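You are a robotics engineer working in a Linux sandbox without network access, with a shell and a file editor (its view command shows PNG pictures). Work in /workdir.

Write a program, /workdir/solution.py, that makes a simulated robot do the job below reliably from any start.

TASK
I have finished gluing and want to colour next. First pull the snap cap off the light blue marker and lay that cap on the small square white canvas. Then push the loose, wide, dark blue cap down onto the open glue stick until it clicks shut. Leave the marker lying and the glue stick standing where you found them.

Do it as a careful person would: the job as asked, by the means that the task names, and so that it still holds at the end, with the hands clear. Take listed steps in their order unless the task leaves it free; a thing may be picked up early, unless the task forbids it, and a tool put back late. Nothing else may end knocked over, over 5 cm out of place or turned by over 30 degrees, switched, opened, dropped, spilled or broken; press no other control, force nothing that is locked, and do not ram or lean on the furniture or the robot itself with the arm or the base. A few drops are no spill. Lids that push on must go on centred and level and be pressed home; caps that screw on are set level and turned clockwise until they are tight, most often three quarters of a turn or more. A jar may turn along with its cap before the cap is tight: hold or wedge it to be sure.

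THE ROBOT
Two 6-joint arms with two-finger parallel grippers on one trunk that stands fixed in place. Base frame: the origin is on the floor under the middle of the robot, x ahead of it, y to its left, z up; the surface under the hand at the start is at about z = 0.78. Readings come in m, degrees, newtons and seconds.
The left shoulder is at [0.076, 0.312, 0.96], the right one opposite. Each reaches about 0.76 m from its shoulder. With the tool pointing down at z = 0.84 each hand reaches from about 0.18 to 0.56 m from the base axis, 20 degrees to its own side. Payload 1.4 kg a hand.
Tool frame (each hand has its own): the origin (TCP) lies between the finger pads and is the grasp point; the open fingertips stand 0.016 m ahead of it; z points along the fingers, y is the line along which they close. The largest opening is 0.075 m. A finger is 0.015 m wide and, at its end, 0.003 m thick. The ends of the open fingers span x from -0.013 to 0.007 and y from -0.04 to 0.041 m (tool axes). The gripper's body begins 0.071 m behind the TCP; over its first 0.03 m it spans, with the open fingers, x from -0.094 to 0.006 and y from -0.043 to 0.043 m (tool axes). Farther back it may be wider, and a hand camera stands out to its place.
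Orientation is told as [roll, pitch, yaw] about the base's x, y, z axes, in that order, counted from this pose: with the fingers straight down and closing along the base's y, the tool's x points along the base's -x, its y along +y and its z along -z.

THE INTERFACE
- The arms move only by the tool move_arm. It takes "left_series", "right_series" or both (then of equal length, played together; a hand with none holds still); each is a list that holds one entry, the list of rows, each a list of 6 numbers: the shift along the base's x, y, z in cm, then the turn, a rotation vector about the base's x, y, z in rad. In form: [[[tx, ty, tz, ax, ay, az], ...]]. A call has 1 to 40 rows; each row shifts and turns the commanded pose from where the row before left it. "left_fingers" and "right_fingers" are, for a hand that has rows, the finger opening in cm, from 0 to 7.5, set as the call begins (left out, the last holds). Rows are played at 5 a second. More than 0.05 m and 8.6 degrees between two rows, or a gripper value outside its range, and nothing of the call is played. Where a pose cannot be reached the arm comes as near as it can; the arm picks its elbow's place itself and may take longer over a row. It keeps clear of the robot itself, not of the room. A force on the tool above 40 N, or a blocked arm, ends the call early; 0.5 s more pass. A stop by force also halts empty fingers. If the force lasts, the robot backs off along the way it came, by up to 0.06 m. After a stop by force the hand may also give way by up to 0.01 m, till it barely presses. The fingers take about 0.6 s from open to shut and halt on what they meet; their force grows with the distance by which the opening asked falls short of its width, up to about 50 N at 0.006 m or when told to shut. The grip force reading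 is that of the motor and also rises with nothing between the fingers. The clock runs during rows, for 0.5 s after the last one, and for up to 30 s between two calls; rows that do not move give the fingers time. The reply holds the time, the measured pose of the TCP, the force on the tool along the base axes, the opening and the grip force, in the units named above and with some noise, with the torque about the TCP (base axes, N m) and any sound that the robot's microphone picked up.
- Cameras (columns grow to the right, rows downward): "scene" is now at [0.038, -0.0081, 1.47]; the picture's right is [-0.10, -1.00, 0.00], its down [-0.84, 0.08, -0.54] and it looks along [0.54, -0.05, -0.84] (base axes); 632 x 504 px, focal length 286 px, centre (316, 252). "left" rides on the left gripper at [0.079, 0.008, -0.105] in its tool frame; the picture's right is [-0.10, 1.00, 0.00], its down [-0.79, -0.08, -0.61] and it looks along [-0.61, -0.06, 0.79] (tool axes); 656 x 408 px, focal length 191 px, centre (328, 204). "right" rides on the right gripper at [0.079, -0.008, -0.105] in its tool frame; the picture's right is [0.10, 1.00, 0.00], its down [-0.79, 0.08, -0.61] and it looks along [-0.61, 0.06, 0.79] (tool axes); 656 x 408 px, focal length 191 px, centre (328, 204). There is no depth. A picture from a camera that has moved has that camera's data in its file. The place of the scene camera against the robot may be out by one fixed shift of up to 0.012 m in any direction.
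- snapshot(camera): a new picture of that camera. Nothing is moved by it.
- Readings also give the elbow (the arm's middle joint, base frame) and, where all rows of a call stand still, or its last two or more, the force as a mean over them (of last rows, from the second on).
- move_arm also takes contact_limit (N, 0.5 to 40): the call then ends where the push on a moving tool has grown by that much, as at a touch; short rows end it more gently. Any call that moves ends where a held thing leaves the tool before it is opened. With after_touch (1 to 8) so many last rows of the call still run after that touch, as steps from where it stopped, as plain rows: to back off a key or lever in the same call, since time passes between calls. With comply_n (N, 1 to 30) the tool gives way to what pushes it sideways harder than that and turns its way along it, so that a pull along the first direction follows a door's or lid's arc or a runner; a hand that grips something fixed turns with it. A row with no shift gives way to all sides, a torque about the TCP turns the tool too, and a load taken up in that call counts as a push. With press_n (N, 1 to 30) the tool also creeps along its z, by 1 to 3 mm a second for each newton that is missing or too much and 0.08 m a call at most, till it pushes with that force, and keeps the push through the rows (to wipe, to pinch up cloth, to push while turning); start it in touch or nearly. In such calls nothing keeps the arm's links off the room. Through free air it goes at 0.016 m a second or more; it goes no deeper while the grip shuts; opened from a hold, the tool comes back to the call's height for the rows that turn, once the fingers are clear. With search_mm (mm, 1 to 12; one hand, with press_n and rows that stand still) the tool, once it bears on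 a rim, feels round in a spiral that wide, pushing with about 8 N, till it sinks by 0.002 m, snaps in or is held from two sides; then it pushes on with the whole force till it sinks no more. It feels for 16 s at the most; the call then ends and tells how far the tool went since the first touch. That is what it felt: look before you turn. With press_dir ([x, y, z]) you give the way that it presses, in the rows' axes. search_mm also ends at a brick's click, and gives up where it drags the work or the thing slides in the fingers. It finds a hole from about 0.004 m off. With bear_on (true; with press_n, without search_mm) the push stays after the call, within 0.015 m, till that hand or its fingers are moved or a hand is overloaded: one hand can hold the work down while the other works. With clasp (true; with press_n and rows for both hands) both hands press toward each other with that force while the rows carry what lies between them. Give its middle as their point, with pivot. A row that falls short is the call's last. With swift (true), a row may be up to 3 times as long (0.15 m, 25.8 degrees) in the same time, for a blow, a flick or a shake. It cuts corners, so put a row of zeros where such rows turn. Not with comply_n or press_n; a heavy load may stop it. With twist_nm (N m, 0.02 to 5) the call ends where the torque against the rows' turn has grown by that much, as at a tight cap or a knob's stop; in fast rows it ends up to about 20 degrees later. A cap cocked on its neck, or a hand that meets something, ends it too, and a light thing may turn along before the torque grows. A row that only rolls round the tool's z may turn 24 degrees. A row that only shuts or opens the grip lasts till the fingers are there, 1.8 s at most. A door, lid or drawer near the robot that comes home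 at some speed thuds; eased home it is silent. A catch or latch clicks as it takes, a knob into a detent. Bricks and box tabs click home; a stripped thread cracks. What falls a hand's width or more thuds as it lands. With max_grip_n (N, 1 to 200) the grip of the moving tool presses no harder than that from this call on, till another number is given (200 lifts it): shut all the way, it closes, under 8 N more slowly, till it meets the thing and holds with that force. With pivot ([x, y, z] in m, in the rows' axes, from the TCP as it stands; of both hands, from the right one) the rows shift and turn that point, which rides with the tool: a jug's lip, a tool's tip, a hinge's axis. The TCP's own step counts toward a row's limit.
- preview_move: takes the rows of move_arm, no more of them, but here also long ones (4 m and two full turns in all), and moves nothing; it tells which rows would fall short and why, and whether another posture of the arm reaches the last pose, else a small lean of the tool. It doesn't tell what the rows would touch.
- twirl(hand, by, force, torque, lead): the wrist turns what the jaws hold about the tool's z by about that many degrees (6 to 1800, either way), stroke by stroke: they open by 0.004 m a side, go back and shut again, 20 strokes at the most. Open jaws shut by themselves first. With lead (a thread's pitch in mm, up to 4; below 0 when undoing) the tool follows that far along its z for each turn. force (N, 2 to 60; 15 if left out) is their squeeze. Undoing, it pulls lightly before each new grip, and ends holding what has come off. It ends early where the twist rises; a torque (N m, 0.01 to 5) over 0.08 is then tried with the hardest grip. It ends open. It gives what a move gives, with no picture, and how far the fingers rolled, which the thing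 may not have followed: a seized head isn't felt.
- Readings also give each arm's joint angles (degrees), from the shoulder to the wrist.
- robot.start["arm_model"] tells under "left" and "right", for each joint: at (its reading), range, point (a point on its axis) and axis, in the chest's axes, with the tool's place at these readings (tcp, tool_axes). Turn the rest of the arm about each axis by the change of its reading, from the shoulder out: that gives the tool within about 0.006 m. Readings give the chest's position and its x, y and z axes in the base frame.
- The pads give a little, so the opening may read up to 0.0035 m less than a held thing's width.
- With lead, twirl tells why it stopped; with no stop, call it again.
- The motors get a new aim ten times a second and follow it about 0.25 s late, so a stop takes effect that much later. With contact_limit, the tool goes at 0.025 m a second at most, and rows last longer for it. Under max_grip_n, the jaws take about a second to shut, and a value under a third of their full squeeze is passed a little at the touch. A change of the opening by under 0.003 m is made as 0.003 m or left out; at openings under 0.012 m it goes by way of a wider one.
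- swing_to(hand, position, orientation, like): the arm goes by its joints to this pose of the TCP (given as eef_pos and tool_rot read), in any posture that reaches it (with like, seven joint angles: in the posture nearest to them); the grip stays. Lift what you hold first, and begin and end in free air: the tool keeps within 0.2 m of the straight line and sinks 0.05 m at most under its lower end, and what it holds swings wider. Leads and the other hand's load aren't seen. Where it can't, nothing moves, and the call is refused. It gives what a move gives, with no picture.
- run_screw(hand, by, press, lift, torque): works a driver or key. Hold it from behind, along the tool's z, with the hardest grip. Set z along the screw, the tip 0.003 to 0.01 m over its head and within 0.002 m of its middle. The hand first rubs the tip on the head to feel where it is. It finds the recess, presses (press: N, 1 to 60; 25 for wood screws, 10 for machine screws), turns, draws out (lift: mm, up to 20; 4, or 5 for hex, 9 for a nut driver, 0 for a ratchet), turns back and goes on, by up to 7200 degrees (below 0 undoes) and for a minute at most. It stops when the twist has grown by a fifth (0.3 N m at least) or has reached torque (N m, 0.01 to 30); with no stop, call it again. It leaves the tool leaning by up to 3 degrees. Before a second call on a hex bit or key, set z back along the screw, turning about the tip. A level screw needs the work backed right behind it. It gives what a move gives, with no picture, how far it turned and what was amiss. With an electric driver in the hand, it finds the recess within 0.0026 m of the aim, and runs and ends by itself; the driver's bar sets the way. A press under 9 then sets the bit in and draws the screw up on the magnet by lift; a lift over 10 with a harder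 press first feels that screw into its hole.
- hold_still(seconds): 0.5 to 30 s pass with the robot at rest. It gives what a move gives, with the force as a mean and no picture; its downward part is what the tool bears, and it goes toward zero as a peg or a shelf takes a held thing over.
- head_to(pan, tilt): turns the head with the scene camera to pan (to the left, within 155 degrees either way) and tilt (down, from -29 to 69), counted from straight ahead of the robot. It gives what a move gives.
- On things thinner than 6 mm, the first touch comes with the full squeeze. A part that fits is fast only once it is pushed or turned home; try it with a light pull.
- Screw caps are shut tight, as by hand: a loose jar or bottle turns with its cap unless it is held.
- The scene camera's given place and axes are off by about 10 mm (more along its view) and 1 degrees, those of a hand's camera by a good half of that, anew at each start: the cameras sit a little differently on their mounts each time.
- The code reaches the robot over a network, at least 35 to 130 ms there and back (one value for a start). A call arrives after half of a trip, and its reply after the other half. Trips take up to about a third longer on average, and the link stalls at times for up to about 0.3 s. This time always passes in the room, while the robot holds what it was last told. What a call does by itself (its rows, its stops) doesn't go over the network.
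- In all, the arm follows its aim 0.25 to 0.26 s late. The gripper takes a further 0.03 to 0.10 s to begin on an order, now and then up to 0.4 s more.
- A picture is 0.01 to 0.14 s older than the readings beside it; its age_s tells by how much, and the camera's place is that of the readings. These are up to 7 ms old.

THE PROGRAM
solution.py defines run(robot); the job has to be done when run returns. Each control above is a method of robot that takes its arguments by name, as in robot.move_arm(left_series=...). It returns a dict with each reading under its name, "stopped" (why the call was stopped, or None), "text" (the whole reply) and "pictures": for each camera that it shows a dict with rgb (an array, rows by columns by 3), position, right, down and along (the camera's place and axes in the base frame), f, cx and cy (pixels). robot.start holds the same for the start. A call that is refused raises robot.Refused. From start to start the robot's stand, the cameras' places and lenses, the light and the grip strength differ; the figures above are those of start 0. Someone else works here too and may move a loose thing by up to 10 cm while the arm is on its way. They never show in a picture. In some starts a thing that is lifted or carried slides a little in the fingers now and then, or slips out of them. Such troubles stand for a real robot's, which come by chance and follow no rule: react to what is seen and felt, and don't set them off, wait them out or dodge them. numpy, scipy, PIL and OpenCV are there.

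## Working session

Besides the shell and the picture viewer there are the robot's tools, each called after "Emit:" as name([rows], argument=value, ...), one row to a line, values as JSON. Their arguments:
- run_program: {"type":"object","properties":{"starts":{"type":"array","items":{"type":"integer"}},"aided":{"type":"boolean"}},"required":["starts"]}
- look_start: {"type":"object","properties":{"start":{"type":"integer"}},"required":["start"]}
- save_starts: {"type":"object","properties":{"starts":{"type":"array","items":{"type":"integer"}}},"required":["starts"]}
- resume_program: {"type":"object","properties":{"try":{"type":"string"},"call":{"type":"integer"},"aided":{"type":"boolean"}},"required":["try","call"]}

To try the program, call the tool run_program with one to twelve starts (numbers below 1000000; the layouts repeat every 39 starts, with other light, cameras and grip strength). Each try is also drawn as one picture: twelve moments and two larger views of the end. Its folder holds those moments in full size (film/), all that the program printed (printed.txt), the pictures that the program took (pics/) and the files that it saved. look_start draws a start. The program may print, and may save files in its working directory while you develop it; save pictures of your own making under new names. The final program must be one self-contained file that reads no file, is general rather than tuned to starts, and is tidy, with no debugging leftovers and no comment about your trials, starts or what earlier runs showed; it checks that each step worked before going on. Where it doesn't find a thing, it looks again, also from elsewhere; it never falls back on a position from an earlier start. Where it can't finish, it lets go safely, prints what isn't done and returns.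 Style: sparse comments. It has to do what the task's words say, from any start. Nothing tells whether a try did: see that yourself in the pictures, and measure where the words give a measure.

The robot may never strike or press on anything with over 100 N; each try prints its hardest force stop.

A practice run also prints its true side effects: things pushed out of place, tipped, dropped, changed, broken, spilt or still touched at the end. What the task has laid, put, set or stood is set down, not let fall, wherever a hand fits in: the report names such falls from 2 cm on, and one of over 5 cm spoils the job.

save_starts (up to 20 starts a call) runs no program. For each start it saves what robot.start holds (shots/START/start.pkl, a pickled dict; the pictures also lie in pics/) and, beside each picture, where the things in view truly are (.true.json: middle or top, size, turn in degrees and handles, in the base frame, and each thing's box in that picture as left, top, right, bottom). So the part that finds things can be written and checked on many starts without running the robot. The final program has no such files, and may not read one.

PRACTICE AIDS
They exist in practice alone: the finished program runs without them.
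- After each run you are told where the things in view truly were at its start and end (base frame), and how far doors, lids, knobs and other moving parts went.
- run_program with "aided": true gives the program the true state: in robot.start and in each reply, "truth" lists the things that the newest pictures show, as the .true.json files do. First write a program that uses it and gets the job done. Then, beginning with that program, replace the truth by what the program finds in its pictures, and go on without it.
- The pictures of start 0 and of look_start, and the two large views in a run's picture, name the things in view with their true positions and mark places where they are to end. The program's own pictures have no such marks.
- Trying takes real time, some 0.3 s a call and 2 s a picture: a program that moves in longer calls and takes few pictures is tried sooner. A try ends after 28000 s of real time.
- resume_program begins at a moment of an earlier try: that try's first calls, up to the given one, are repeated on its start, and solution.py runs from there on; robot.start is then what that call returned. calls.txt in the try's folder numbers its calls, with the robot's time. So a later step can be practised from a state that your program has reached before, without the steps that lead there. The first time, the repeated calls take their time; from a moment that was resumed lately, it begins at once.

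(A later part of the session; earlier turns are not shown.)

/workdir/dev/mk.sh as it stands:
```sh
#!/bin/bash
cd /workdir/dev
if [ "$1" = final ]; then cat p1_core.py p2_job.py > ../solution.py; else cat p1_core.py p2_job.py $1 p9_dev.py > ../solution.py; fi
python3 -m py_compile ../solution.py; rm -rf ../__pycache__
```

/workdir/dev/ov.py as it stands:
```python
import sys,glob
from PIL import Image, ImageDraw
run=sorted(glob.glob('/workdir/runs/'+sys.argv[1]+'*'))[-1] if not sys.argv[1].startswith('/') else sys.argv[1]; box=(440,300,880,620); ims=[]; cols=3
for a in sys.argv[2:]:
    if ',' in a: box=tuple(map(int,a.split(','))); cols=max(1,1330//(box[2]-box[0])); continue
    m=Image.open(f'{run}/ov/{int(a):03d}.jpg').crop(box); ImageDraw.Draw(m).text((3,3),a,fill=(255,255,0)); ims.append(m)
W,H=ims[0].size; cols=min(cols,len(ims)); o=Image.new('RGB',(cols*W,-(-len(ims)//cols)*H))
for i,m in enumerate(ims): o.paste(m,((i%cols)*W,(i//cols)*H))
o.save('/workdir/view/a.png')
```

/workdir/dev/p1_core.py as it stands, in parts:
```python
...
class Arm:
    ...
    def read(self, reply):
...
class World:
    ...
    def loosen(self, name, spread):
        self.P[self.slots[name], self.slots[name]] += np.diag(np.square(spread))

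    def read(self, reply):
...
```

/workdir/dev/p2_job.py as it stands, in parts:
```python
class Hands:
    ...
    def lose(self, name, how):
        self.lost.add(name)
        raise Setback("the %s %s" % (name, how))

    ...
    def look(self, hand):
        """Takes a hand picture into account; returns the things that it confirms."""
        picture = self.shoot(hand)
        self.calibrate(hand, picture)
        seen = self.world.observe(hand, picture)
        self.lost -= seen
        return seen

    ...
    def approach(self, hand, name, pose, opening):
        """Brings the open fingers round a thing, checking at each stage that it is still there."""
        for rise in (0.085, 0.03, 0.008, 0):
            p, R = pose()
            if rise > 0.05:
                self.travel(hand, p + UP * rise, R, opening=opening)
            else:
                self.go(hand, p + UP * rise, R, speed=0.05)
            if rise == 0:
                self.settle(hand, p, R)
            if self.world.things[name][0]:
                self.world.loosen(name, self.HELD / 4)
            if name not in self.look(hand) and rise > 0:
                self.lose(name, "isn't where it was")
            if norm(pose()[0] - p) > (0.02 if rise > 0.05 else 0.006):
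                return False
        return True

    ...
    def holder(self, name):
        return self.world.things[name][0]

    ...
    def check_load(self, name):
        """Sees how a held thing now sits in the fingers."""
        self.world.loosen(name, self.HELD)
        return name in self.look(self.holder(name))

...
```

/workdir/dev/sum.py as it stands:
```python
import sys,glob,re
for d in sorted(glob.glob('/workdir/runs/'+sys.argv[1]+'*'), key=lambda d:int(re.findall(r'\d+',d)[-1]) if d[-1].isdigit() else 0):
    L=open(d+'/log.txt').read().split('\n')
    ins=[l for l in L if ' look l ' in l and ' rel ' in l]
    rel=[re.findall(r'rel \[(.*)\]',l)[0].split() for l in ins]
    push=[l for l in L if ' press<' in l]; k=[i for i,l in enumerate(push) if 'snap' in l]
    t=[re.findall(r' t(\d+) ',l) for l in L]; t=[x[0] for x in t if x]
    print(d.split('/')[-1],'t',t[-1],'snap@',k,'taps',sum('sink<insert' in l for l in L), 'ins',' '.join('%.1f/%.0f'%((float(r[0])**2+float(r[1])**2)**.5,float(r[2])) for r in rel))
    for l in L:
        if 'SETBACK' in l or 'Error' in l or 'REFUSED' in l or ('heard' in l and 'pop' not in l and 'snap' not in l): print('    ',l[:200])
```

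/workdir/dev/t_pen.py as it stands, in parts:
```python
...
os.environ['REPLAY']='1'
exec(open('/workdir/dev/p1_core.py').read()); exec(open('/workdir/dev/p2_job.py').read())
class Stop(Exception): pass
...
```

```bash
cd /workdir; python3 dev/sum.py 011; grep -B22 -m1 SETBACK runs/011_start20/log.txt | cut -c1-170; grep -B8 -m1 SETBACK runs/011_start22/log.txt | cut -c1-170; grep cpu runs/011*/log.txt
```

```text
011_start1 t 198 snap@ [4] taps 9 ins 1.7/102 0.7/89 0.4/84 0.4/81 0.8/73 0.5/70
011_start15 t 224 snap@ [4] taps 21 ins 2.1/106 1.1/89 0.4/91 0.6/94 0.3/86 1.6/83 1.3/83 1.9/77 1.6/84 0.5/72 0.9/71
011_start19 t 210 snap@ [3] taps 19 ins 1.6/106 1.2/90 1.3/83 2.0/83 0.4/80 0.4/82 1.6/80 0.0/72 1.9/70
011_start20 t 302 snap@ [5] taps 5 ins 0.4/104 1.5/90 1.1/81 0.3/72 2.4/70
        !! SETBACK the marker isn't where it was
        !! SETBACK the marker isn't where it was
        !! SETBACK the marker isn't where it was
        !! SETBACK the marker isn't where it was
011_start21 t 254 snap@ [5] taps 17 ins 2.9/104 0.4/88 1.0/83 0.4/83 1.0/81 0.4/82 0.3/83 1.4/71 3.4/69
011_start22 t 232 snap@ [5] taps 15 ins 0.8/104 0.3/90 1.0/82 1.3/80 0.9/80 0.6/81 1.7/72 1.4/70
        !! SETBACK the marker isn't where it was
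16 look l canvas,lid,marker,stick dtool [-1.2 -2.4  0.9] 1.5 canvas[342.9 116.6 780.0] marker[473.5 245.1 787.1] stick[462.2 -24.6 822.8] lid[ 471.9 -105.3  792.2]
17 t35 approach<clasp<take<uncap l tcp [415.8 246.3 827.4] lag [1 1 3] Fz2 w46.0  miss [-0.6  1.0 -0.9] 0.6
18 look l canvas,lid,marker,stick dtool [-0.4 -0.1  0.6] 0.1
19 t37 approach<clasp<take<uncap l tcp [414.9 246.2 807.0] lag [1 2 4] Fz1 w46.0  miss [-1.2  1.0  0.6] 0.4
20 look l lid,marker,stick dtool [-0.2 -0.1 -0.0] 0.1
21 t39 approach<clasp<take<uncap l tcp [415.9 245.1 798.3] lag [2 2 4] Fz1 w46.0  miss [-0.0 -0.0 -0.1] 0.1
22 look l lid,marker,stick dtool [-0.1  0.1  0.0] 0.1
23 t43 grip<clasp<take<uncap l tcp [415.7 245.2 798.1] lag [1 2 3] Fz1 w13.5 
24 t45 rise<lift<uncap l tcp [413.8 245.2 828.2] lag [-5  3 -6] Fz-3 w13.5  miss [-2.0  0.0 -1.8] 0.6
25 look l canvas,lid,marker,stick dtool [-0.2 -0.4  0.3] 0.1 marker@l[470.1 245.4 817.5]
      truth marker[0.464, 0.25, 0.817]t90y-90.0 marker cap[0.523, 0.25, 0.816]t91y-90.0
26 t52 convey<uncap l tcp [342.1 229.4 830.9] lag [-1  3  1] Fz0 w13.5  miss [-0.4 -0.9 -0.6] 0.6
27 look l canvas,lid,marker,stick dtool [-0.4  0.9  1.9] 0.8 marker@l[341.5 173.3 821.2]
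      truth marker[0.338, 0.181, 0.82]t90y179.0 marker cap[0.337, 0.121, 0.82]t90y179.0
28 t57 travel<approach<clasp<uncap r tcp [342.9 107.8 917.5] lag [ 1 -2  2] Fz-2 w46.0  miss [ 1.9 -1.0  0.8] 0.4
29 look r canvas,marker dtool [ 0.3 -0.6  0.9] 0.2 marker@l[341.1 173.9 821.4]
      truth marker cap[0.338, 0.121, 0.82]t90y179.0
30 t60 approach<clasp<uncap r tcp [340.5 110.1 862.5] lag [2 1 7] Fz2 w46.0  miss [0.3 0.7 0.7] 0.4
31 look r canvas,marker dtool [ 0.5 -1.6  0.6] 0.2 marker@l[340.7 174.5 821.0]
      truth marker cap[0.338, 0.122, 0.82]t90y179.0
32 t62 approach<clasp<uncap r tcp [339.6 110.3 840.4] lag [2 2 8] Fz2 w46.0  miss [-0.4  0.4  1.4] 0.3
33 look r canvas dtool [ 0.5 -0.2  0.2] 0.0 marker@l[340.6 174.4 821.0]
   !! SETBACK the marker isn't where it was
31 t62 travel<approach<clasp<uncap r tcp [342.8  58.1 918.4] lag [ 0 -2  2] Fz-1 w45.9  miss [ 1.3 -1.8  0.4] 0.6
32 look r canvas,marker dtool [-0.5 -0.3  1.0] 0.6 marker@l[342.4 125.2 822.1]
      truth marker cap[0.34, 0.071, 0.822]t90y180.0
33 t65 approach<clasp<uncap r tcp [340.8  60.6 862.8] lag [1 0 5] Fz2 w45.9  miss [-1.3 -0.0 -0.8] 0.5
34 look r canvas,marker dtool [0.1 0.2 0.6] 0.1 marker@l[342.5 125.5 821.8]
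      truth marker[0.341, 0.131, 0.821]t90y180.0
35 t67 approach<clasp<uncap r tcp [342.2  61.2 842.0] lag [1 2 7] Fz2 w45.9  miss [-0.2  0.2  0.8] 0.3
36 look r canvas dtool [0.4 0.2 0.6] 0.0 marker@l[342.4 125.5 821.9]
   !! SETBACK the marker isn't where it was
runs/011_start1/log.txt:cpu 16
runs/011_start15/log.txt:cpu 15
runs/011_start19/log.txt:cpu 17
runs/011_start20/log.txt:cpu 23
runs/011_start21/log.txt:cpu 46
runs/011_start22/log.txt:cpu 22
```

```bash
cd /workdir; python3 dev/ov.py 011_start20 440,100,880,560 29 31 33; cp view/a.png view/b.png; python3 dev/ov.py 011_start22 440,100,880,560 32 34 36; python3 -c "
from PIL import Image
a,b=Image.open('view/b.png'),Image.open('view/a.png'); o=Image.new('RGB',(a.width,a.height*2)); o.paste(a,(0,0)); o.paste(b,(0,a.height)); o.save('view/a.png')"; grep -E "insert|look l" runs/011_start21/log.txt | tail -52 | cut -c1-24,38-140 | grep -v "look r"
```

```text
10 look l canvas,marker, 2.2 10.4 -2.6] 2.5 canvas[442.9  74.5 780.0] marker[570.5 207.3 787.1] stick[566.5 -63.4 822.8]
12 look l canvas,lid,marol [ 1.0  0.1 -0.5] 0.5 marker[569.4 205.8 787.1]
16 look l canvas,lid,marol [-1.7 -1.6  0.0] 0.6
18 look l lid,marker,sti1 -0.3  0.6] 0.0
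20 look l lid,marker,sti0 -0.1  0.0] 0.1
22 look l lid,marker,sti2 -0.1  0.1] 0.0
25 look l lid,marker,sti1 -0.0 -0.1] 0.2 marker@l[568.2 206.5 817.7]
27 look l canvas,lid,marol [ 1.2 -1.0  2.4] 0.4 marker@l[443.4 131.1 823.0]
52 look l barrel,lid,sti7 -0.8  0.1] 0.2 barrel@l[551.2 209.5 821.6]
54 look l barrel,lid,sti1 -0.5  0.0] 0.1 barrel@l[550.6 206.0 794.9]
59 look l barrel,cap,lid[ 2.2 -2.6 -0.3] 0.4 stick[565.2 -62.0 822.8] lid[ 576.5 -142.0  792.2] barrel[551.4 203.0 792.0] cap[4
80 look l cap,lid,stick 0.9 -1.4] 0.2 lid@r[564.7 -63.5 896.2] rel [  2.2  -1.9 103.9]
81 t157 hover<insert<clop [555.5 -65.1 890.5] lag [ 1 -1  5] Fz2 w25.6  miss [-1.3 -0.4 -4.2] 0.4
82 t159 hover<insert<clop [556.9 -64.6 892.5] lag [ 0 -1  1] Fz-1 w25.6  miss [ 0.2  0.1 -2.3] 0.3
84 look l cap,lid,stick 0.1  0.2] 0.0 lid@r[562.3 -61.0 880.3] rel [-0.3  0.2 88.0]
85 t163 sink<insert<clos [555.9 -63.8 887.6] lag [ -1   0 -10] Fz-0 w25.6  miss [-0.9  0.8 -1.9] 0.6
86 t164 sink<insert<clos [556.1 -63.5 887.5] lag [-1  1 -7] Fz1 w25.6  miss [-0.6  1.1  1.0] 0.1
88 look l cap,lid,stick 0.1  0.0] 0.0 lid@r[561.8 -60.6 875.4] rel [-0.7  0.7 83.1]
89 t168 hover<insert<clop [555.8 -65.1 886.7] lag [-2  0 -8] Fz0 w25.6  miss [-0.7 -0.3  0.9] 0.2
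90 t168 hover<insert<clop [556.0 -65.4 886.9] lag [-2  1 -7] Fz-0 w25.6  miss [-0.5 -0.6  1.1] 0.2
91 t170 hover<insert<clop [557.3 -64.7 887.0] lag [-2  0 -6] Fz1 w25.6  miss [0.8 0.1 1.3] 0.4
92 t170 hover<insert<clop [557.1 -64.7 886.8] lag [-2  0 -8] Fz-1 w25.6  miss [0.6 0.1 1.0] 0.3
93 t173 sink<insert<clos [556.8 -65.4 881.4] lag [1 1 7] Fz1 w25.6  miss [ 0.3 -0.6 -1.4] 0.3
94 t174 sink<insert<clos [559.8 -64.2 882.4] lag [2 1 9] Fz2 w25.6  miss [3.3 0.6 3.6] 0.6
95 t177 hover<sink<inser r tcp [556.5 -65.0 886.8] lag [ -2  -1 -13] Fz-2 w25.6  miss [-0.1 -0.2 -0.7] 0.3
97 look l cap,lid,stick 0.1  0.1] 0.0 lid@r[562.0 -61.6 875.1] rel [-0.4 -0.0 82.7]
98 t181 hover<insert<clop [557.0 -64.0 888.1] lag [-1  0 -6] Fz0 w25.6  miss [0.4 0.9 2.4] 0.4
99 t182 hover<insert<clop [556.8 -64.0 888.1] lag [-1  1 -4] Fz0 w25.6  miss [0.2 0.9 2.5] 0.4
100 t184 hover<insert<clcp [555.4 -65.1 881.5] lag [0 2 4] Fz-0 w25.6  miss [-1.2 -0.2 -4.1] 0.3
101 t185 hover<insert<clcp [556.1 -64.3 883.9] lag [-1  1  1] Fz-1 w25.6  miss [-0.5  0.6 -1.7] 0.3
102 t187 hover<insert<clcp [557.0 -64.6 885.1] lag [-1  1 -9] Fz0 w25.6  miss [ 0.4  0.3 -0.6] 0.3
103 t188 sink<insert<clop [556.9 -66.0 883.8] lag [-2  1 -7] Fz0 w25.6  miss [ 0.3 -1.1  1.1] 0.1
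104 t191 sink<insert<clop [557.9 -64.5 881.7] lag [ 2  2 10] Fz2 w25.6  miss [1.3 0.4 3.1] 0.6
105 t192 hover<sink<insek r tcp [557.4 -65.0 885.8] lag [0 0 3] Fz-2 w25.6  miss [ 0.8 -0.1 -1.1] 0.1
107 look l cap,lid,stick 0.0  0.0] 0.0 lid@r[563.6 -61.3 873.7] rel [ 0.9  0.4 81.4]
108 t197 hover<insert<clcp [556.9 -65.5 884.3] lag [  0   0 -10] Fz-1 w25.6  miss [ 0.2 -0.3 -1.5] 0.2
109 t198 sink<insert<clop [557.4 -65.1 884.6] lag [ 0  0 -7] Fz0 w25.6  miss [0.7 0.1 1.8] 0.1
110 t199 sink<insert<clop [557.5 -65.3 882.9] lag [ 0 -1 -5] Fz1 w25.6  miss [ 0.9 -0.1  4.1] 0.3
111 t201 hover<sink<insek r tcp [556.6 -65.3 886.5] lag [ -2  -2 -11] Fz-3 w25.6  miss [-0.0 -0.1 -1.5] 0.2
113 look l cap,lid,stick-0.3 -0.1] 0.0 lid@r[562.6 -62.0 874.7] rel [-0.1 -0.4 82.4]
114 t205 hover<insert<clcp [557.4 -64.8 888.7] lag [0 0 6] Fz1 w25.6  miss [0.5 0.1 3.2] 0.5
115 t207 sink<insert<clop [558.3 -63.9 885.3] lag [ 3  2 12] Fz4 w25.6  miss [1.3 1.0 2.8] 0.6
116 t208 sink<insert<clop [561.0 -63.0 885.8] lag [ 6  3 16] Fz3 w25.6  miss [4.0 1.9 7.3] 1.4
117 t210 hover<sink<insek r tcp [556.8 -65.3 888.2] lag [-1  0  2] Fz-1 w25.6  miss [-0.2 -0.4 -2.8] 0.1
119 look l cap,lid,stick-0.1  0.1] 0.0 lid@r[563.0 -61.0 874.9] rel [ 0.3  0.0 82.6]
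120 t214 hover<insert<clcp [555.9 -65.7 886.3] lag [-1  0 -9] Fz-1 w25.6  miss [-0.6 -0.2 -0.8] 0.4
121 t215 hover<insert<clcp [556.2 -65.4 887.1] lag [-1  1 -8] Fz-2 w25.6  miss [-0.3  0.1  0.1] 0.4
122 t217 sink<insert<clop [556.0 -65.6 884.5] lag [-1  1  4] Fz0 w25.6  miss [-0.5 -0.1  0.5] 0.2
123 t219 sink<insert<clop [556.3 -65.3 879.4] lag [1 3 8] Fz2 w25.6  miss [-0.2  0.2 -0.7] 0.2
124 t220 sink<insert<clop [558.0 -64.7 879.1] lag [ 2  3 10] Fz3 w25.6  miss [1.5 0.8 1.6] 0.5
126 look l cap,lid,stick 0.0 -0.3] 0.0 lid@r[564.7 -61.5 863.3] rel [ 1.4  0.2 70.9]
137 look l cap,lid,stick.8 0.1] 0.1 lid[563.0 -63.9 861.5] rel [ 0.3 -3.4 69.2]
```

View /workdir/view/a.png

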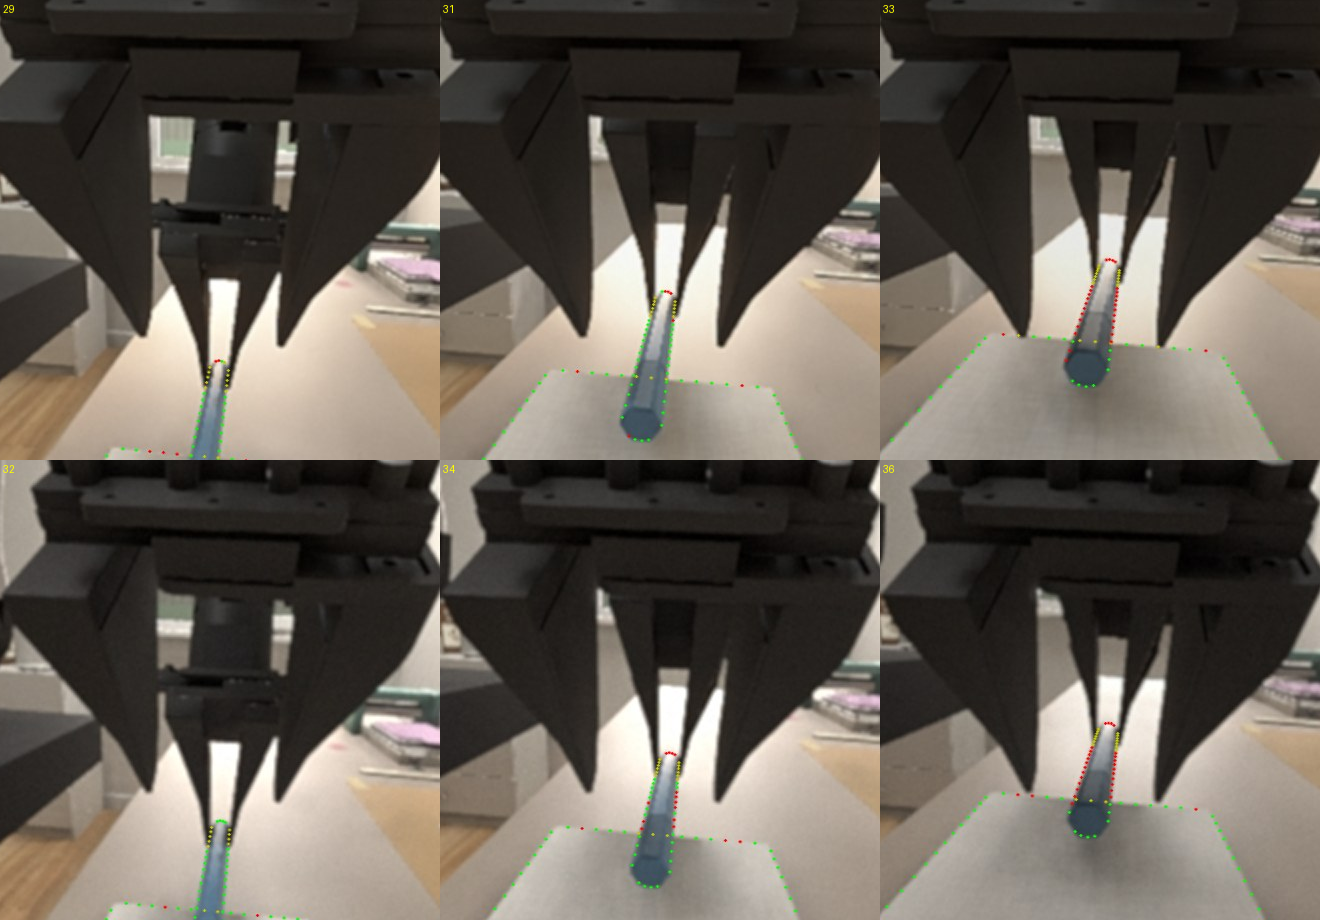

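```bash
cd /workdir; python3 - <<'E'
p='/workdir/dev/p2_job.py'; s=open(p).read()
s=s.replace('''            if self.world.things[name][0]:
                self.world.loosen(name, self.HELD / 4)
            if name not in self.look(hand) and rise > 0:
                self.lose(name, "isn't where it was")
''','''            seen = name in self.look(hand) or rise < 0.01 or self.holder(name) and self.check_load(name)
            if not seen:
                self.lose(name, "isn't where it was")
''')
open(p,'w').write(s)
E
bash dev/mk.sh
```

```text
(no output)
```

Emit:
run_program(starts=[100,101,102,103,104,105,106,107,108,109,110,111])

```text
start 100: the program ran to its end; ended at 209 s after 131 calls; force stops 0; side effects: none; picture: runs/012_start100/film.png
truly, at the start (base frame, m): marker middle [0.466, 0.2, 0.787], turned -90.0 degrees; glue stick middle [0.46, -0.07, 0.823], turned -90.0 degrees; small canvas middle [0.34, 0.07, 0.788], turned -90.0 degrees; glue stick cap middle [0.47, -0.15, 0.793], turned -90.0 degrees; marker cap middle [0.526, 0.2, 0.787], turned -90.0 degrees; ink bottle cap middle [0.568, -0.028, 0.829], turned -140.0 degrees; ink bottle middle [0.568, -0.028, 0.806], turned -140.0 degrees
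truly, at the end (base frame, m): marker middle [0.476, 0.193, 0.788], turned -91.0 degrees; glue stick middle [0.46, -0.07, 0.823], turned -90.0 degrees; marker cap middle [0.341, 0.071, 0.803], turned 179.0 degrees; small canvas middle [0.34, 0.07, 0.788], turned -90.0 degrees; glue stick cap middle [0.46, -0.07, 0.863], turned -79.0 degrees
truly, parts that move: press platen slides from 0 (shut) to 41 (open) mm: 0 at the start, 0 to 0 on the way, 0 at the end; screw handle turns from 0 (shut) to 360 (open) degrees: 0 at the start, 0 to 0 on the way, 0 at the end
Done.

start 101: the program ran to its end; ended at 192 s after 120 calls; force stops 0; side effects: none; picture: runs/012_start101/film.png
truly, at the start (base frame, m): marker middle [0.516, 0.2, 0.787], turned -90.0 degrees; glue stick middle [0.51, -0.07, 0.823], turned -90.0 degrees; small canvas middle [0.39, 0.07, 0.788], turned -90.0 degrees; glue stick cap middle [0.52, -0.15, 0.793], turned -90.0 degrees; ink bottle cap middle [0.618, -0.029, 0.829], turned -140.0 degrees; ink bottle middle [0.618, -0.029, 0.806], turned -140.0 degrees
truly, at the end (base frame, m): marker middle [0.513, 0.199, 0.787], turned -90.0 degrees; glue stick middle [0.51, -0.07, 0.823], turned -90.0 degrees; marker cap middle [0.391, 0.072, 0.803], turned 179.0 degrees; small canvas middle [0.39, 0.07, 0.788], turned -90.0 degrees; glue stick cap middle [0.51, -0.07, 0.863], turned -77.0 degrees
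truly, parts that move: press platen slides from 0 (shut) to 41 (open) mm: 0 at the start, 0 to 0 on the way, 0 at the end; screw handle turns from 0 (shut) to 360 (open) degrees: 0 at the start, 0 to 0 on the way, 0 at the end
Done.

start 102: the program ran to its end; ended at 193 s after 116 calls; force stops 0; side effects: none; picture: runs/012_start102/film.png
truly, at the start (base frame, m): marker middle [0.466, 0.2, 0.787], turned -90.0 degrees; glue stick middle [0.46, -0.07, 0.823], turned -90.0 degrees; glue stick cap middle [0.47, -0.15, 0.793], turned -90.0 degrees; small canvas middle [0.34, 0.07, 0.788], turned -90.0 degrees; ink bottle cap middle [0.568, -0.028, 0.829], turned -140.0 degrees; ink bottle middle [0.568, -0.028, 0.806], turned -140.0 degrees; burnisher middle [0.618, 0.505, 0.783], turned -3.0 degrees; marker cap middle [0.526, 0.2, 0.787], turned -90.0 degrees
truly, at the end (base frame, m): marker middle [0.468, 0.197, 0.787], turned -91.0 degrees; glue stick middle [0.46, -0.07, 0.823], turned -90.0 degrees; marker cap middle [0.34, 0.071, 0.803], turned -180.0 degrees; small canvas middle [0.34, 0.071, 0.788], turned -90.0 degrees; glue stick cap middle [0.46, -0.07, 0.863], turned -80.0 degrees
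truly, parts that move: press platen slides from 0 (shut) to 41 (open) mm: 0 at the start, 0 to 0 on the way, 0 at the end; screw handle turns from 0 (shut) to 360 (open) degrees: 0 at the start, 0 to 0 on the way, 0 at the end
Done.

start 103: the program ran to its end; ended at 191 s after 114 calls; force stops 0; side effects: none; picture: runs/012_start103/film.png
truly, at the start (base frame, m): marker middle [0.516, 0.2, 0.787], turned -90.0 degrees; glue stick middle [0.51, -0.07, 0.823], turned -90.0 degrees; small canvas middle [0.39, 0.07, 0.788], turned -90.0 degrees; glue stick cap middle [0.52, -0.15, 0.793], turned -90.0 degrees; ink bottle cap middle [0.618, -0.028, 0.829], turned -140.0 degrees; ink bottle middle [0.618, -0.028, 0.806], turned -140.0 degrees
truly, at the end (base frame, m): marker middle [0.518, 0.196, 0.787], turned -92.0 degrees; glue stick middle [0.508, -0.071, 0.823], turned -90.0 degrees; marker cap middle [0.39, 0.071, 0.803], turned 179.0 degrees; small canvas middle [0.391, 0.07, 0.788], turned -90.0 degrees; glue stick cap middle [0.508, -0.071, 0.863], turned -80.0 degrees
truly, parts that move: press platen slides from 0 (shut) to 41 (open) mm: 0 at the start, 0 to 0 on the way, 0 at the end; screw handle turns from 0 (shut) to 360 (open) degrees: 0 at the start, 0 to 0 on the way, 0 at the end
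Done.

start 104: the program ran to its end; ended at 209 s after 131 calls; force stops 0; side effects: none; picture: runs/012_start104/film.png
truly, at the start (base frame, m): marker middle [0.466, 0.2, 0.787], turned -90.0 degrees; glue stick middle [0.46, -0.07, 0.823], turned -90.0 degrees; small canvas middle [0.34, 0.07, 0.788], turned -90.0 degrees; glue stick cap middle [0.47, -0.15, 0.793], turned -90.0 degrees; ink bottle cap middle [0.568, -0.029, 0.829], turned -140.0 degrees; ink bottle middle [0.568, -0.029, 0.806], turned -140.0 degrees; burnisher middle [0.618, 0.505, 0.783], turned -3.0 degrees; marker cap middle [0.526, 0.2, 0.787], turned -90.0 degrees
truly, at the end (base frame, m): marker middle [0.468, 0.196, 0.788], turned -91.0 degrees; glue stick middle [0.46, -0.07, 0.823], turned -90.0 degrees; marker cap middle [0.342, 0.072, 0.803], turned 180.0 degrees; small canvas middle [0.34, 0.071, 0.788], turned -90.0 degrees; glue stick cap middle [0.46, -0.07, 0.863], turned -80.0 degrees
truly, parts that move: press platen slides from 0 (shut) to 41 (open) mm: 0 at the start, 0 to 0 on the way, 0 at the end; screw handle turns from 0 (shut) to 360 (open) degrees: 0 at the start, 0 to 0 on the way, 0 at the end
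Done.

start 105: the program ran to its end; ended at 205 s after 123 calls; force stops 0; side effects: none; picture: runs/012_start105/film.png
truly, at the start (base frame, m): marker middle [0.516, 0.2, 0.787], turned -90.0 degrees; glue stick middle [0.51, -0.07, 0.823], turned -90.0 degrees; glue stick cap middle [0.52, -0.15, 0.793], turned -90.0 degrees; small canvas middle [0.39, 0.07, 0.788], turned -90.0 degrees; ink bottle cap middle [0.618, -0.029, 0.829], turned -140.0 degrees; ink bottle middle [0.618, -0.029, 0.806], turned -140.0 degrees
truly, at the end (base frame, m): marker middle [0.519, 0.196, 0.787], turned -90.0 degrees; glue stick middle [0.51, -0.071, 0.823], turned -90.0 degrees; marker cap middle [0.392, 0.07, 0.803], turned 179.0 degrees; small canvas middle [0.39, 0.07, 0.788], turned -90.0 degrees; glue stick cap middle [0.51, -0.071, 0.863], turned -82.0 degrees
truly, parts that move: press platen slides from 0 (shut) to 41 (open) mm: 0 at the start, 0 to 0 on the way, 0 at the end; screw handle turns from 0 (shut) to 360 (open) degrees: 0 at the start, 0 to 0 on the way, 0 at the end
Done.

start 106: the program ran to its end; ended at 189 s after 115 calls; force stops 0; side effects: none; picture: runs/012_start106/film.png
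truly, at the start (base frame, m): marker middle [0.466, 0.2, 0.787], turned -90.0 degrees; glue stick middle [0.46, -0.07, 0.823], turned -90.0 degrees; small canvas middle [0.34, 0.07, 0.788], turned -90.0 degrees; glue stick cap middle [0.47, -0.15, 0.793], turned -90.0 degrees; ink bottle cap middle [0.568, -0.029, 0.829], turned -140.0 degrees; ink bottle middle [0.568, -0.029, 0.806], turned -140.0 degrees; burnisher middle [0.618, 0.505, 0.783], turned -3.0 degrees; marker cap middle [0.526, 0.2, 0.787], turned -90.0 degrees
truly, at the end (base frame, m): marker middle [0.468, 0.195, 0.787], turned -91.0 degrees; glue stick middle [0.46, -0.07, 0.823], turned -90.0 degrees; marker cap middle [0.339, 0.07, 0.803], turned 180.0 degrees; small canvas middle [0.34, 0.07, 0.788], turned -90.0 degrees; glue stick cap middle [0.46, -0.07, 0.863], turned -80.0 degrees
truly, parts that move: press platen slides from 0 (shut) to 41 (open) mm: 0 at the start, 0 to 0 on the way, 0 at the end; screw handle turns from 0 (shut) to 360 (open) degrees: 0 at the start, 0 to 0 on the way, 0 at the end
Done.

start 107: the program ran to its end; ended at 239 s after 163 calls; force stops 0; side effects: none; picture: runs/012_start107/film.png
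truly, at the start (base frame, m): marker middle [0.516, 0.2, 0.787], turned -90.0 degrees; glue stick middle [0.51, -0.07, 0.823], turned -90.0 degrees; small canvas middle [0.39, 0.07, 0.788], turned -90.0 degrees; glue stick cap middle [0.52, -0.15, 0.793], turned -90.0 degrees; ink bottle cap middle [0.618, -0.029, 0.829], turned -140.0 degrees; ink bottle middle [0.618, -0.029, 0.806], turned -140.0 degrees
truly, at the end (base frame, m): marker middle [0.518, 0.192, 0.787], turned -91.0 degrees; glue stick middle [0.51, -0.07, 0.823], turned -90.0 degrees; marker cap middle [0.391, 0.071, 0.803], turned 178.0 degrees; small canvas middle [0.39, 0.07, 0.788], turned -90.0 degrees; glue stick cap middle [0.51, -0.07, 0.863], turned -78.0 degrees
truly, parts that move: press platen slides from 0 (shut) to 41 (open) mm: 0 at the start, 0 to 0 on the way, 0 at the end; screw handle turns from 0 (shut) to 360 (open) degrees: 0 at the start, 0 to 0 on the way, 0 at the end
Done.

start 108: the program ran to its end; ended at 220 s after 144 calls; force stops 0; side effects: none; picture: runs/012_start108/film.png
truly, at the start (base frame, m): marker middle [0.516, 0.2, 0.787], turned -90.0 degrees; glue stick middle [0.51, -0.07, 0.823], turned -90.0 degrees; small canvas middle [0.39, 0.07, 0.788], turned -90.0 degrees; glue stick cap middle [0.52, -0.15, 0.793], turned -90.0 degrees; ink bottle cap middle [0.618, -0.029, 0.829], turned -140.0 degrees; ink bottle middle [0.618, -0.029, 0.806], turned -140.0 degrees
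truly, at the end (base frame, m): marker middle [0.518, 0.196, 0.787], turned -92.0 degrees; glue stick middle [0.511, -0.07, 0.823], turned -90.0 degrees; marker cap middle [0.391, 0.07, 0.803], turned -179.0 degrees; small canvas middle [0.39, 0.07, 0.788], turned -90.0 degrees; glue stick cap middle [0.511, -0.07, 0.863], turned -80.0 degrees
truly, parts that move: press platen slides from 0 (shut) to 41 (open) mm: 0 at the start, 0 to 0 on the way, 0 at the end; screw handle turns from 0 (shut) to 360 (open) degrees: 0 at the start, 0 to 0 on the way, 0 at the end
Done.

start 109: the program ran to its end; ended at 206 s after 121 calls; force stops 0; side effects: none; picture: runs/012_start109/film.png
truly, at the start (base frame, m): marker middle [0.516, 0.2, 0.787], turned -90.0 degrees; glue stick middle [0.51, -0.07, 0.823], turned -90.0 degrees; small canvas middle [0.39, 0.07, 0.788], turned -90.0 degrees; glue stick cap middle [0.52, -0.15, 0.793], turned -90.0 degrees; ink bottle cap middle [0.618, -0.029, 0.829], turned -140.0 degrees; ink bottle middle [0.618, -0.029, 0.806], turned -140.0 degrees
truly, at the end (base frame, m): marker middle [0.518, 0.197, 0.787], turned -91.0 degrees; glue stick middle [0.511, -0.07, 0.823], turned -90.0 degrees; marker cap middle [0.389, 0.069, 0.803], turned -180.0 degrees; small canvas middle [0.39, 0.07, 0.788], turned -90.0 degrees; glue stick cap middle [0.511, -0.07, 0.863], turned -81.0 degrees
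truly, parts that move: press platen slides from 0 (shut) to 41 (open) mm: 0 at the start, 0 to 0 on the way, 0 at the end; screw handle turns from 0 (shut) to 360 (open) degrees: 0 at the start, 0 to 0 on the way, 0 at the end
Done.

start 110: the program ran to its end; ended at 206 s after 122 calls; force stops 0; side effects: none; picture: runs/012_start110/film.png
truly, at the start (base frame, m): marker middle [0.516, 0.2, 0.787], turned -90.0 degrees; glue stick middle [0.51, -0.07, 0.823], turned -90.0 degrees; small canvas middle [0.39, 0.07, 0.788], turned -90.0 degrees; glue stick cap middle [0.52, -0.15, 0.793], turned -90.0 degrees; ink bottle cap middle [0.618, -0.028, 0.829], turned -140.0 degrees; ink bottle middle [0.618, -0.028, 0.806], turned -140.0 degrees
truly, at the end (base frame, m): marker middle [0.527, 0.194, 0.788], turned -91.0 degrees; glue stick middle [0.508, -0.071, 0.823], turned -90.0 degrees; marker cap middle [0.397, 0.072, 0.803], turned 179.0 degrees; small canvas middle [0.397, 0.071, 0.788], turned -90.0 degrees; glue stick cap middle [0.508, -0.071, 0.863], turned -81.0 degrees
truly, parts that move: press platen slides from 0 (shut) to 41 (open) mm: 0 at the start, 0 to 0 on the way, 0 at the end; screw handle turns from 0 (shut) to 360 (open) degrees: 0 at the start, 0 to 0 on the way, 0 at the end
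Done.

start 111: the program ran to its end; ended at 194 s after 123 calls; force stops 0; side effects: none; picture: runs/012_start111/film.png
truly, at the start (base frame, m): marker middle [0.516, 0.2, 0.787], turned -90.0 degrees; glue stick middle [0.51, -0.07, 0.823], turned -90.0 degrees; glue stick cap middle [0.52, -0.15, 0.793], turned -90.0 degrees; small canvas middle [0.39, 0.07, 0.788], turned -90.0 degrees; ink bottle cap middle [0.618, -0.029, 0.829], turned -140.0 degrees; ink bottle middle [0.618, -0.029, 0.806], turned -140.0 degrees
truly, at the end (base frame, m): marker middle [0.518, 0.196, 0.787], turned -92.0 degrees; glue stick middle [0.509, -0.071, 0.823], turned -90.0 degrees; marker cap middle [0.389, 0.072, 0.803], turned 179.0 degrees; small canvas middle [0.39, 0.07, 0.788], turned -90.0 degrees; glue stick cap middle [0.509, -0.071, 0.863], turned -78.0 degrees
truly, parts that move: press platen slides from 0 (shut) to 41 (open) mm: 0 at the start, 0 to 0 on the way, 0 at the end; screw handle turns from 0 (shut) to 360 (open) degrees: 0 at the start, 0 to 0 on the way, 0 at the end
Done.
```

```bash
cd /workdir; python3 dev/sum.py 012; for s in 100 110; do grep -A27 -m1 "grip<clasp<uncap" runs/012_start$s/log.txt | cut -c1-175; echo; done
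```

```text
012_start100 t 208 snap@ [4] taps 12 ins 1.8/105 0.7/92 1.3/82 1.0/83 0.6/81 0.5/74 1.8/70
012_start101 t 192 snap@ [5] taps 8 ins 3.7/107 0.4/90 0.9/90 2.7/84 0.4/75 1.8/70
012_start102 t 193 snap@ [5] taps 5 ins 1.1/106 1.4/89 0.9/84 0.1/74 2.8/70
012_start103 t 191 snap@ [5] taps 5 ins 2.8/105 1.1/90 1.2/84 0.7/73 0.9/70
012_start104 t 209 snap@ [5] taps 12 ins 0.3/104 0.9/88 1.0/82 1.7/76 0.5/81 1.3/72 2.4/70
012_start105 t 205 snap@ [5] taps 11 ins 1.1/106 1.2/88 0.6/84 0.8/83 0.2/83 0.2/72 2.2/70
012_start106 t 189 snap@ [4] taps 5 ins 3.8/105 0.4/90 1.4/82 0.9/72 2.7/70
012_start107 t 239 snap@ [5] taps 21 ins 0.3/103 0.6/90 1.2/84 1.5/78 2.6/89 2.1/85 2.3/85 2.4/84 1.1/83 0.6/72 0.8/70
012_start108 t 220 snap@ [4] taps 17 ins 1.9/106 1.4/89 1.8/82 0.4/85 0.8/82 0.2/81 0.5/81 0.1/74 2.9/70
012_start109 t 206 snap@ [5] taps 9 ins 1.8/102 0.6/92 1.2/82 0.9/84 0.1/72 0.7/70
012_start110 t 206 snap@ [5] taps 8 ins 2.8/105 1.2/91 1.8/86 1.1/83 0.5/75 1.2/70
012_start111 t 194 snap@ [5] taps 8 ins 3.0/104 1.1/90 0.3/81 0.8/83 0.5/72 1.4/70
36 t66 grip<clasp<uncap r tcp [330.2  63.4 829.0] lag [4 1 6] Fz2 w13.8 
37 t68 pull<uncap l tcp [332.9 189.7 834.5] lag [  0 -20   3] Fz-0 w13.3 
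37 t68 pull<uncap r tcp [329.3  63.9 834.8] lag [ 5 28 13] Fz-1 w13.8 
38 t70 pull<uncap l tcp [333.4 217.1 831.4] lag [ 1 -4  0] Fz0 w13.3  heard: pop
38 t70 pull<uncap r tcp [322.0  27.0 821.3] lag [ 0  3 -3] Fz-2 w13.8  heard: pop
39 look r canvas dtool [ 1.3  0.3 -0.3] 0.2 barrel@l[332.2 176.8 821.1] cap@r[323.0  35.5 810.1]
40 t72 convey<lay<lay_cap r tcp [333.7  61.6 831.0] lag [ 0 -1  3] Fz0 w13.8  miss [ 1.9 -1.6  0.2] 0.3
41 look r canvas dtool [-0.2 -0.2  0.9] 0.1 barrel@l[332.2 177.0 821.0] cap@r[333.2  69.7 821.1]
42 t73 lay<lay_cap r tcp [332.2  62.7 822.9] lag [3 2 8] Fz1 w13.8  miss [ 0.4 -0.5  1.1] 0.1
43 look r canvas dtool [ 0.2 -0.2 -0.0] 0.0 barrel@l[332.1 177.0 821.0] cap@r[332.1  70.8 812.1]
44 t75 lay<lay_cap r tcp [331.6  63.0 814.3] lag [ 3  2 10] Fz4 w13.8  miss [-0.2 -0.3  2.5] 0.1
45 t77 relax<release<lay<lay_cap r tcp [332.3  62.9 814.7] lag [ 1  0 -2] Fz-1 w13.8 
46 t78 grip<release<lay<lay_cap r tcp [332.0  63.0 814.6] lag [ 1  0 -1] Fz0 w37.8 
47 t81 rise<lay<lay_cap r tcp [332.0  64.3 874.1] lag [-1 -1 -9] Fz-2 w37.8  miss [-0.0  1.3 -0.5] 0.1
48 look r barrel,canvas,cap dtool [-0.8  1.8 -0.3] 0.3 canvas[330.5  74.2 779.9] barrel@l[331.4 179.8 821.9] cap[331.4  70.1 806.6]
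49 t83 rise<park<lay_cap r tcp [331.1  66.1 915.3] lag [-1 -1 -9] Fz-3 w37.8  miss [-0.1  0.1  0.3] 0.2
50 t88 park<lay_cap r tcp [ 220.9 -335.7  988.4] lag [-1  0 -1] Fz-2 w74.8 
51 t95 convey<lay<return_barrel l tcp [404.8 201.0 829.2] lag [-1  1  1] Fz1 w13.3  miss [-0.2  2.4 -0.4] 0.3
52 look l barrel,lid,stick dtool [0.1 0.2 0.3] 0.1 barrel@l[444.7 202.8 820.0]
53 t98 lay<return_barrel l tcp [406.1 199.7 804.5] lag [3 2 4] Fz3 w13.3  miss [1.0 1.6 0.1] 0.6
54 look l barrel,lid,stick dtool [-0.5 -0.3  0.0] 0.1 barrel@l[444.7 200.5 795.5]
55 t101 lay<return_barrel l tcp [411.6 196.0 799.1] lag [ 9 -1  9] Fz4 w13.3  miss [ 5.7 -2.1  5.1] 1.4
56 t103 relax<release<lay<return_barre l tcp [411.7 195.8 799.2] lag [ 0  0 -3] Fz-2 w13.3 
57 t104 grip<release<lay<return_barrel l tcp [410.7 196.0 799.1] lag [-1  1 -3] Fz-1 w38.4 
58 t107 rise<lay<return_barrel l tcp [412.0 195.9 858.7] lag [-1  1 -8] Fz-2 w38.4  miss [ 1.3 -0.1 -0.3] 0.2
59 look l barrel,cap,lid,stick dtool [-0.1 -1.4 -0.0] 0.2 stick[451.0 -68.3 822.9] lid[ 461.5 -148.8  792.1] barrel[450.9 194.6 789.3] cap[331.5  72.3 803.5]
60 t110 rise<park<return_barrel l tcp [411.8 195.7 915.5] lag [-2  0 -7] Fz-3 w38.4  miss [-0.1  1.2  0.5] 0.1
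61 t113 park<return_barrel l tcp [221.7 358.9 986.4] lag [ 1  0 -3] Fz-2 w75.0 

39 t73 grip<clasp<uncap r tcp [387.4  64.8 830.7] lag [0 1 2] Fz1 w13.7 
40 t75 pull<uncap l tcp [388.0 189.9 835.8] lag [  2 -23   5] Fz1 w13.7 
40 t75 pull<uncap r tcp [386.1  61.5 832.9] lag [-1 25  5] Fz-1 w13.7 
41 t77 pull<uncap l tcp [386.5 221.9 832.3] lag [ 0 -2  1] Fz0 w13.7  heard: pop
41 t77 pull<uncap r tcp [385.9  26.5 823.2] lag [ 0  2 -6] Fz-2 w13.7  heard: pop
42 look r barrel,canvas dtool [ 1.1 -0.3 -0.2] 0.2 barrel@l[386.4 181.3 817.3] cap@r[386.7  34.6 812.3]
43 t78 convey<lay<lay_cap r tcp [385.9  62.4 830.0] lag [0 1 3] Fz-1 w13.7  miss [ 1.2 -0.7 -0.7] 0.5
44 look r barrel,canvas dtool [-0.9 -0.2  0.5] 0.3 barrel@l[386.9 181.4 817.1] cap@r[384.8  70.5 819.8]
45 t80 lay<lay_cap r tcp [384.9  63.1 823.5] lag [1 1 7] Fz1 w13.7  miss [ 0.1 -0.0  1.7] 0.1
46 look r canvas dtool [-0.4  0.4  0.2] 0.1 barrel@l[386.9 181.4 817.1] cap@r[384.2  71.9 813.0]
47 t82 lay<lay_cap r tcp [385.0  64.0 813.3] lag [2 1 8] Fz2 w13.7  miss [0.2 0.9 1.6] 0.3
48 t84 relax<release<lay<lay_cap r tcp [384.6  63.9 813.6] lag [-2  0 -2] Fz-0 w13.7 
49 t85 grip<release<lay<lay_cap r tcp [384.3  64.1 813.8] lag [-2  0 -2] Fz-1 w37.8 
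50 t88 rise<lay<lay_cap r tcp [383.9  65.5 873.8] lag [-2  0 -9] Fz0 w37.8  miss [-0.5  1.5 -0.1] 0.2
51 look r barrel,canvas,cap dtool [-5.3  1.4 -0.4] 0.1 canvas[385.2  73.9 779.9] barrel@l[380.3 182.9 816.5] cap[385.2  71.8 806.8]
52 t90 rise<park<lay_cap r tcp [378.0  66.5 912.6] lag [ -2   0 -11] Fz-3 w37.8  miss [-0.6 -0.5 -2.4] 0.2
53 t95 park<lay_cap r tcp [ 217.2 -338.0  988.7] lag [-1  0 -2] Fz-3 w74.9 
54 t102 convey<lay<return_barrel l tcp [455.4 203.9 833.1] lag [-1  1  1] Fz1 w13.7  miss [-1.3  4.0 -1.0] 0.3
55 look l barrel,cap,lid,stick dtool [-0.5 -0.5  0.2] 0.1 barrel@l[497.4 205.0 821.7] cap[386.2  74.5 801.4]
56 t105 lay<return_barrel l tcp [454.3 201.0 806.3] lag [1 2 5] Fz3 w13.7  miss [-0.6  0.8  0.2] 0.2
57 look l lid,stick dtool [-0.3 -0.4  0.1] 0.2 barrel@l[496.7 201.2 795.4]
58 t108 lay<return_barrel l tcp [460.7 198.4 802.6] lag [ 8 -1 11] Fz4 w13.7  miss [ 5.8 -1.9  6.5] 1.6
59 t110 relax<release<lay<return_barre l tcp [460.9 198.5 803.6] lag [-2  0 -2] Fz-1 w13.7 
60 t111 grip<release<lay<return_barrel l tcp [460.5 198.5 803.2] lag [-1  0 -2] Fz-1 w38.5 
61 t114 rise<lay<return_barrel l tcp [461.6 198.2 865.1] lag [-2  2 -7] Fz-2 w38.5  miss [ 1.1 -0.3  1.9] 0.2
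62 look l barrel,cap,lid,stick dtool [ 1.7  0.9 -0.0] 0.2 stick[499.6 -66.4 822.8] lid[ 509.5 -146.8  792.2] barrel[501.8 196.9 789.2] cap[386.4  77.2 803.8]
63 t117 rise<park<return_barrel l tcp [462.0 200.0 914.8] lag [-3  1 -8] Fz-2 w38.5  miss [-1.2  0.9 -0.2] 0.1
64 t121 park<return_barrel l tcp [219.6 365.4 989.6] lag [1 1 0] Fz1 w74.9 
```

```bash
cd /workdir; for d in runs/01[012]_start*; do echo -n "${d#runs/} "; grep -E "grip<(clasp|close_on)<take" $d/log.txt | sed -E 's/.*tcp (\[[^]]*\]).*(w[0-9.]+).*/\1 \2/' | tr '\n' ' '; grep -oE "lid\[[^]]*\]" $d/log.txt | head -1; done; grep -ho "heard.*" runs/01[012]*/log.txt | sort | uniq -c
```

```text
010_start1 [515.8 193.1 797.7] w13.6 [ 564.4 -155.2  808.3] w25.6 lid[ 572.7 -154.9  792.2]
010_start10 [409.4 198.6 797.7] w13.5 [ 461.1 -150.3  804.6] w25.8 lid[ 466.0 -148.8  792.2]
010_start11 [460.2 201.3 798.1] w13.4 [ 514.3 -148.3  805.1] w25.7 lid[ 520.8 -147.0  792.2]
010_start12 [413.4 250.6 797.9] w13.5 [467.7 -99.6 803.7] w25.7 lid[473.0 -96.4 792.2]
010_start13 [502.3 198.4 798.2] w13.4 [ 555.7 -152.4  806.0] w25.7 lid[ 561.3 -151.1  792.2]
010_start14 [409.2 195.5 797.4] w13.5 [ 461.9 -153.3  806.5] w25.6 lid[ 466.2 -152.2  792.2]
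010_start15 [462.2 198.5 798.0] w13.4 [ 514.0 -149.0  806.4] w25.5 lid[ 515.9 -149.1  792.2]
010_start16 [406.3 248.2 797.7] w13.4 [459.8 -99.9 805.3] w25.9 lid[464.3 -98.2 792.2]
010_start17 [525.7 198.6 798.1] w13.4 [ 573.6 -154.1  806.1] w25.6 lid[ 580.6 -152.9  792.1]
010_start18 [418.1 192.0 798.1] w13.7 [ 467.6 -157.2  804.7] w25.8 lid[ 473.7 -156.1  792.2]
010_start8 [421.2 248.2 798.8] w13.5 [ 471.3 -105.2  804.2] w26.0 lid[ 477.1 -100.2  792.1]
010_start9 [507.6 201.6 798.5] w13.6 [ 559.6 -145.4  802.8] w25.8 lid[ 567.4 -143.1  792.2]
011_start1 [517.3 192.9 797.4] w13.6 [ 566.6 -158.3  806.0] w25.6 lid[ 574.9 -152.3  792.2]
011_start15 [462.2 197.9 798.2] w13.4 [ 511.5 -150.5  805.6] w25.5 lid[ 511.5 -150.5  792.2]
011_start19 [463.2 198.1 797.9] w13.6 [ 516.9 -148.9  805.3] w25.7 lid[ 520.7 -153.4  792.2]
011_start20 [415.7 245.2 798.1] w13.5 [416.0 246.5 799.7] w13.5 [ 467.8 -106.0  804.3] w25.7 lid[ 467.8 -107.8  792.2]
011_start21 [510.5 205.0 797.7] w13.6 [ 567.2 -143.4  804.3] w25.8 lid[ 577.9 -142.0  792.3]
011_start22 [414.0 199.0 797.8] w13.5 [ 465.5 -150.6  805.7] w25.8 lid[ 484.8 -148.4  792.2]
012_start100 [404.7 198.6 797.6] w13.5 [ 455.7 -150.2  805.2] w25.8 lid[ 461.9 -147.3  792.2]
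012_start101 [471.7 200.2 798.4] w13.4 [ 525.1 -151.9  803.5] w25.7 lid[ 538.1 -146.2  792.3]
012_start102 [414.5 193.0 798.0] w13.5 [ 461.5 -158.1  805.2] w25.8 lid[ 477.1 -154.6  792.2]
012_start103 [467.0 196.5 797.5] w13.7 [ 519.3 -150.6  804.8] w25.6 lid[ 533.0 -158.9  792.3]
012_start104 [410.6 197.0 797.9] w13.5 [ 462.7 -151.7  804.3] w25.7 lid[ 463.8 -150.9  792.3]
012_start105 [470.6 200.0 797.8] w13.5 [ 522.4 -144.8  803.9] w25.7 lid[ 531.2 -150.1  792.3]
012_start106 [408.7 194.9 797.6] w13.5 [ 459.5 -155.6  805.8] w25.7 lid[ 455.2 -162.4  792.2]
012_start107 [448.9 203.3 797.6] w13.5 [ 505.9 -143.9  806.0] w25.7 lid[ 521.6 -142.2  792.2]
012_start108 [464.5 190.9 798.5] w13.4 [ 514.3 -161.2  805.4] w25.8 lid[ 528.1 -170.5  792.2]
012_start109 [458.2 199.6 797.1] w13.5 [ 512.5 -149.7  805.5] w25.6 lid[ 524.1 -145.4  792.2]
012_start110 [457.2 200.5 798.5] w13.7 [ 504.2 -146.3  805.1] w25.6 lid[ 517.0 -149.2  792.2]
012_start111 [469.6 198.4 798.4] w13.4 [ 520.3 -151.1  804.0] w25.7 lid[ 531.5 -157.5  792.2]
     60 heard: pop
     28 heard: snap
```

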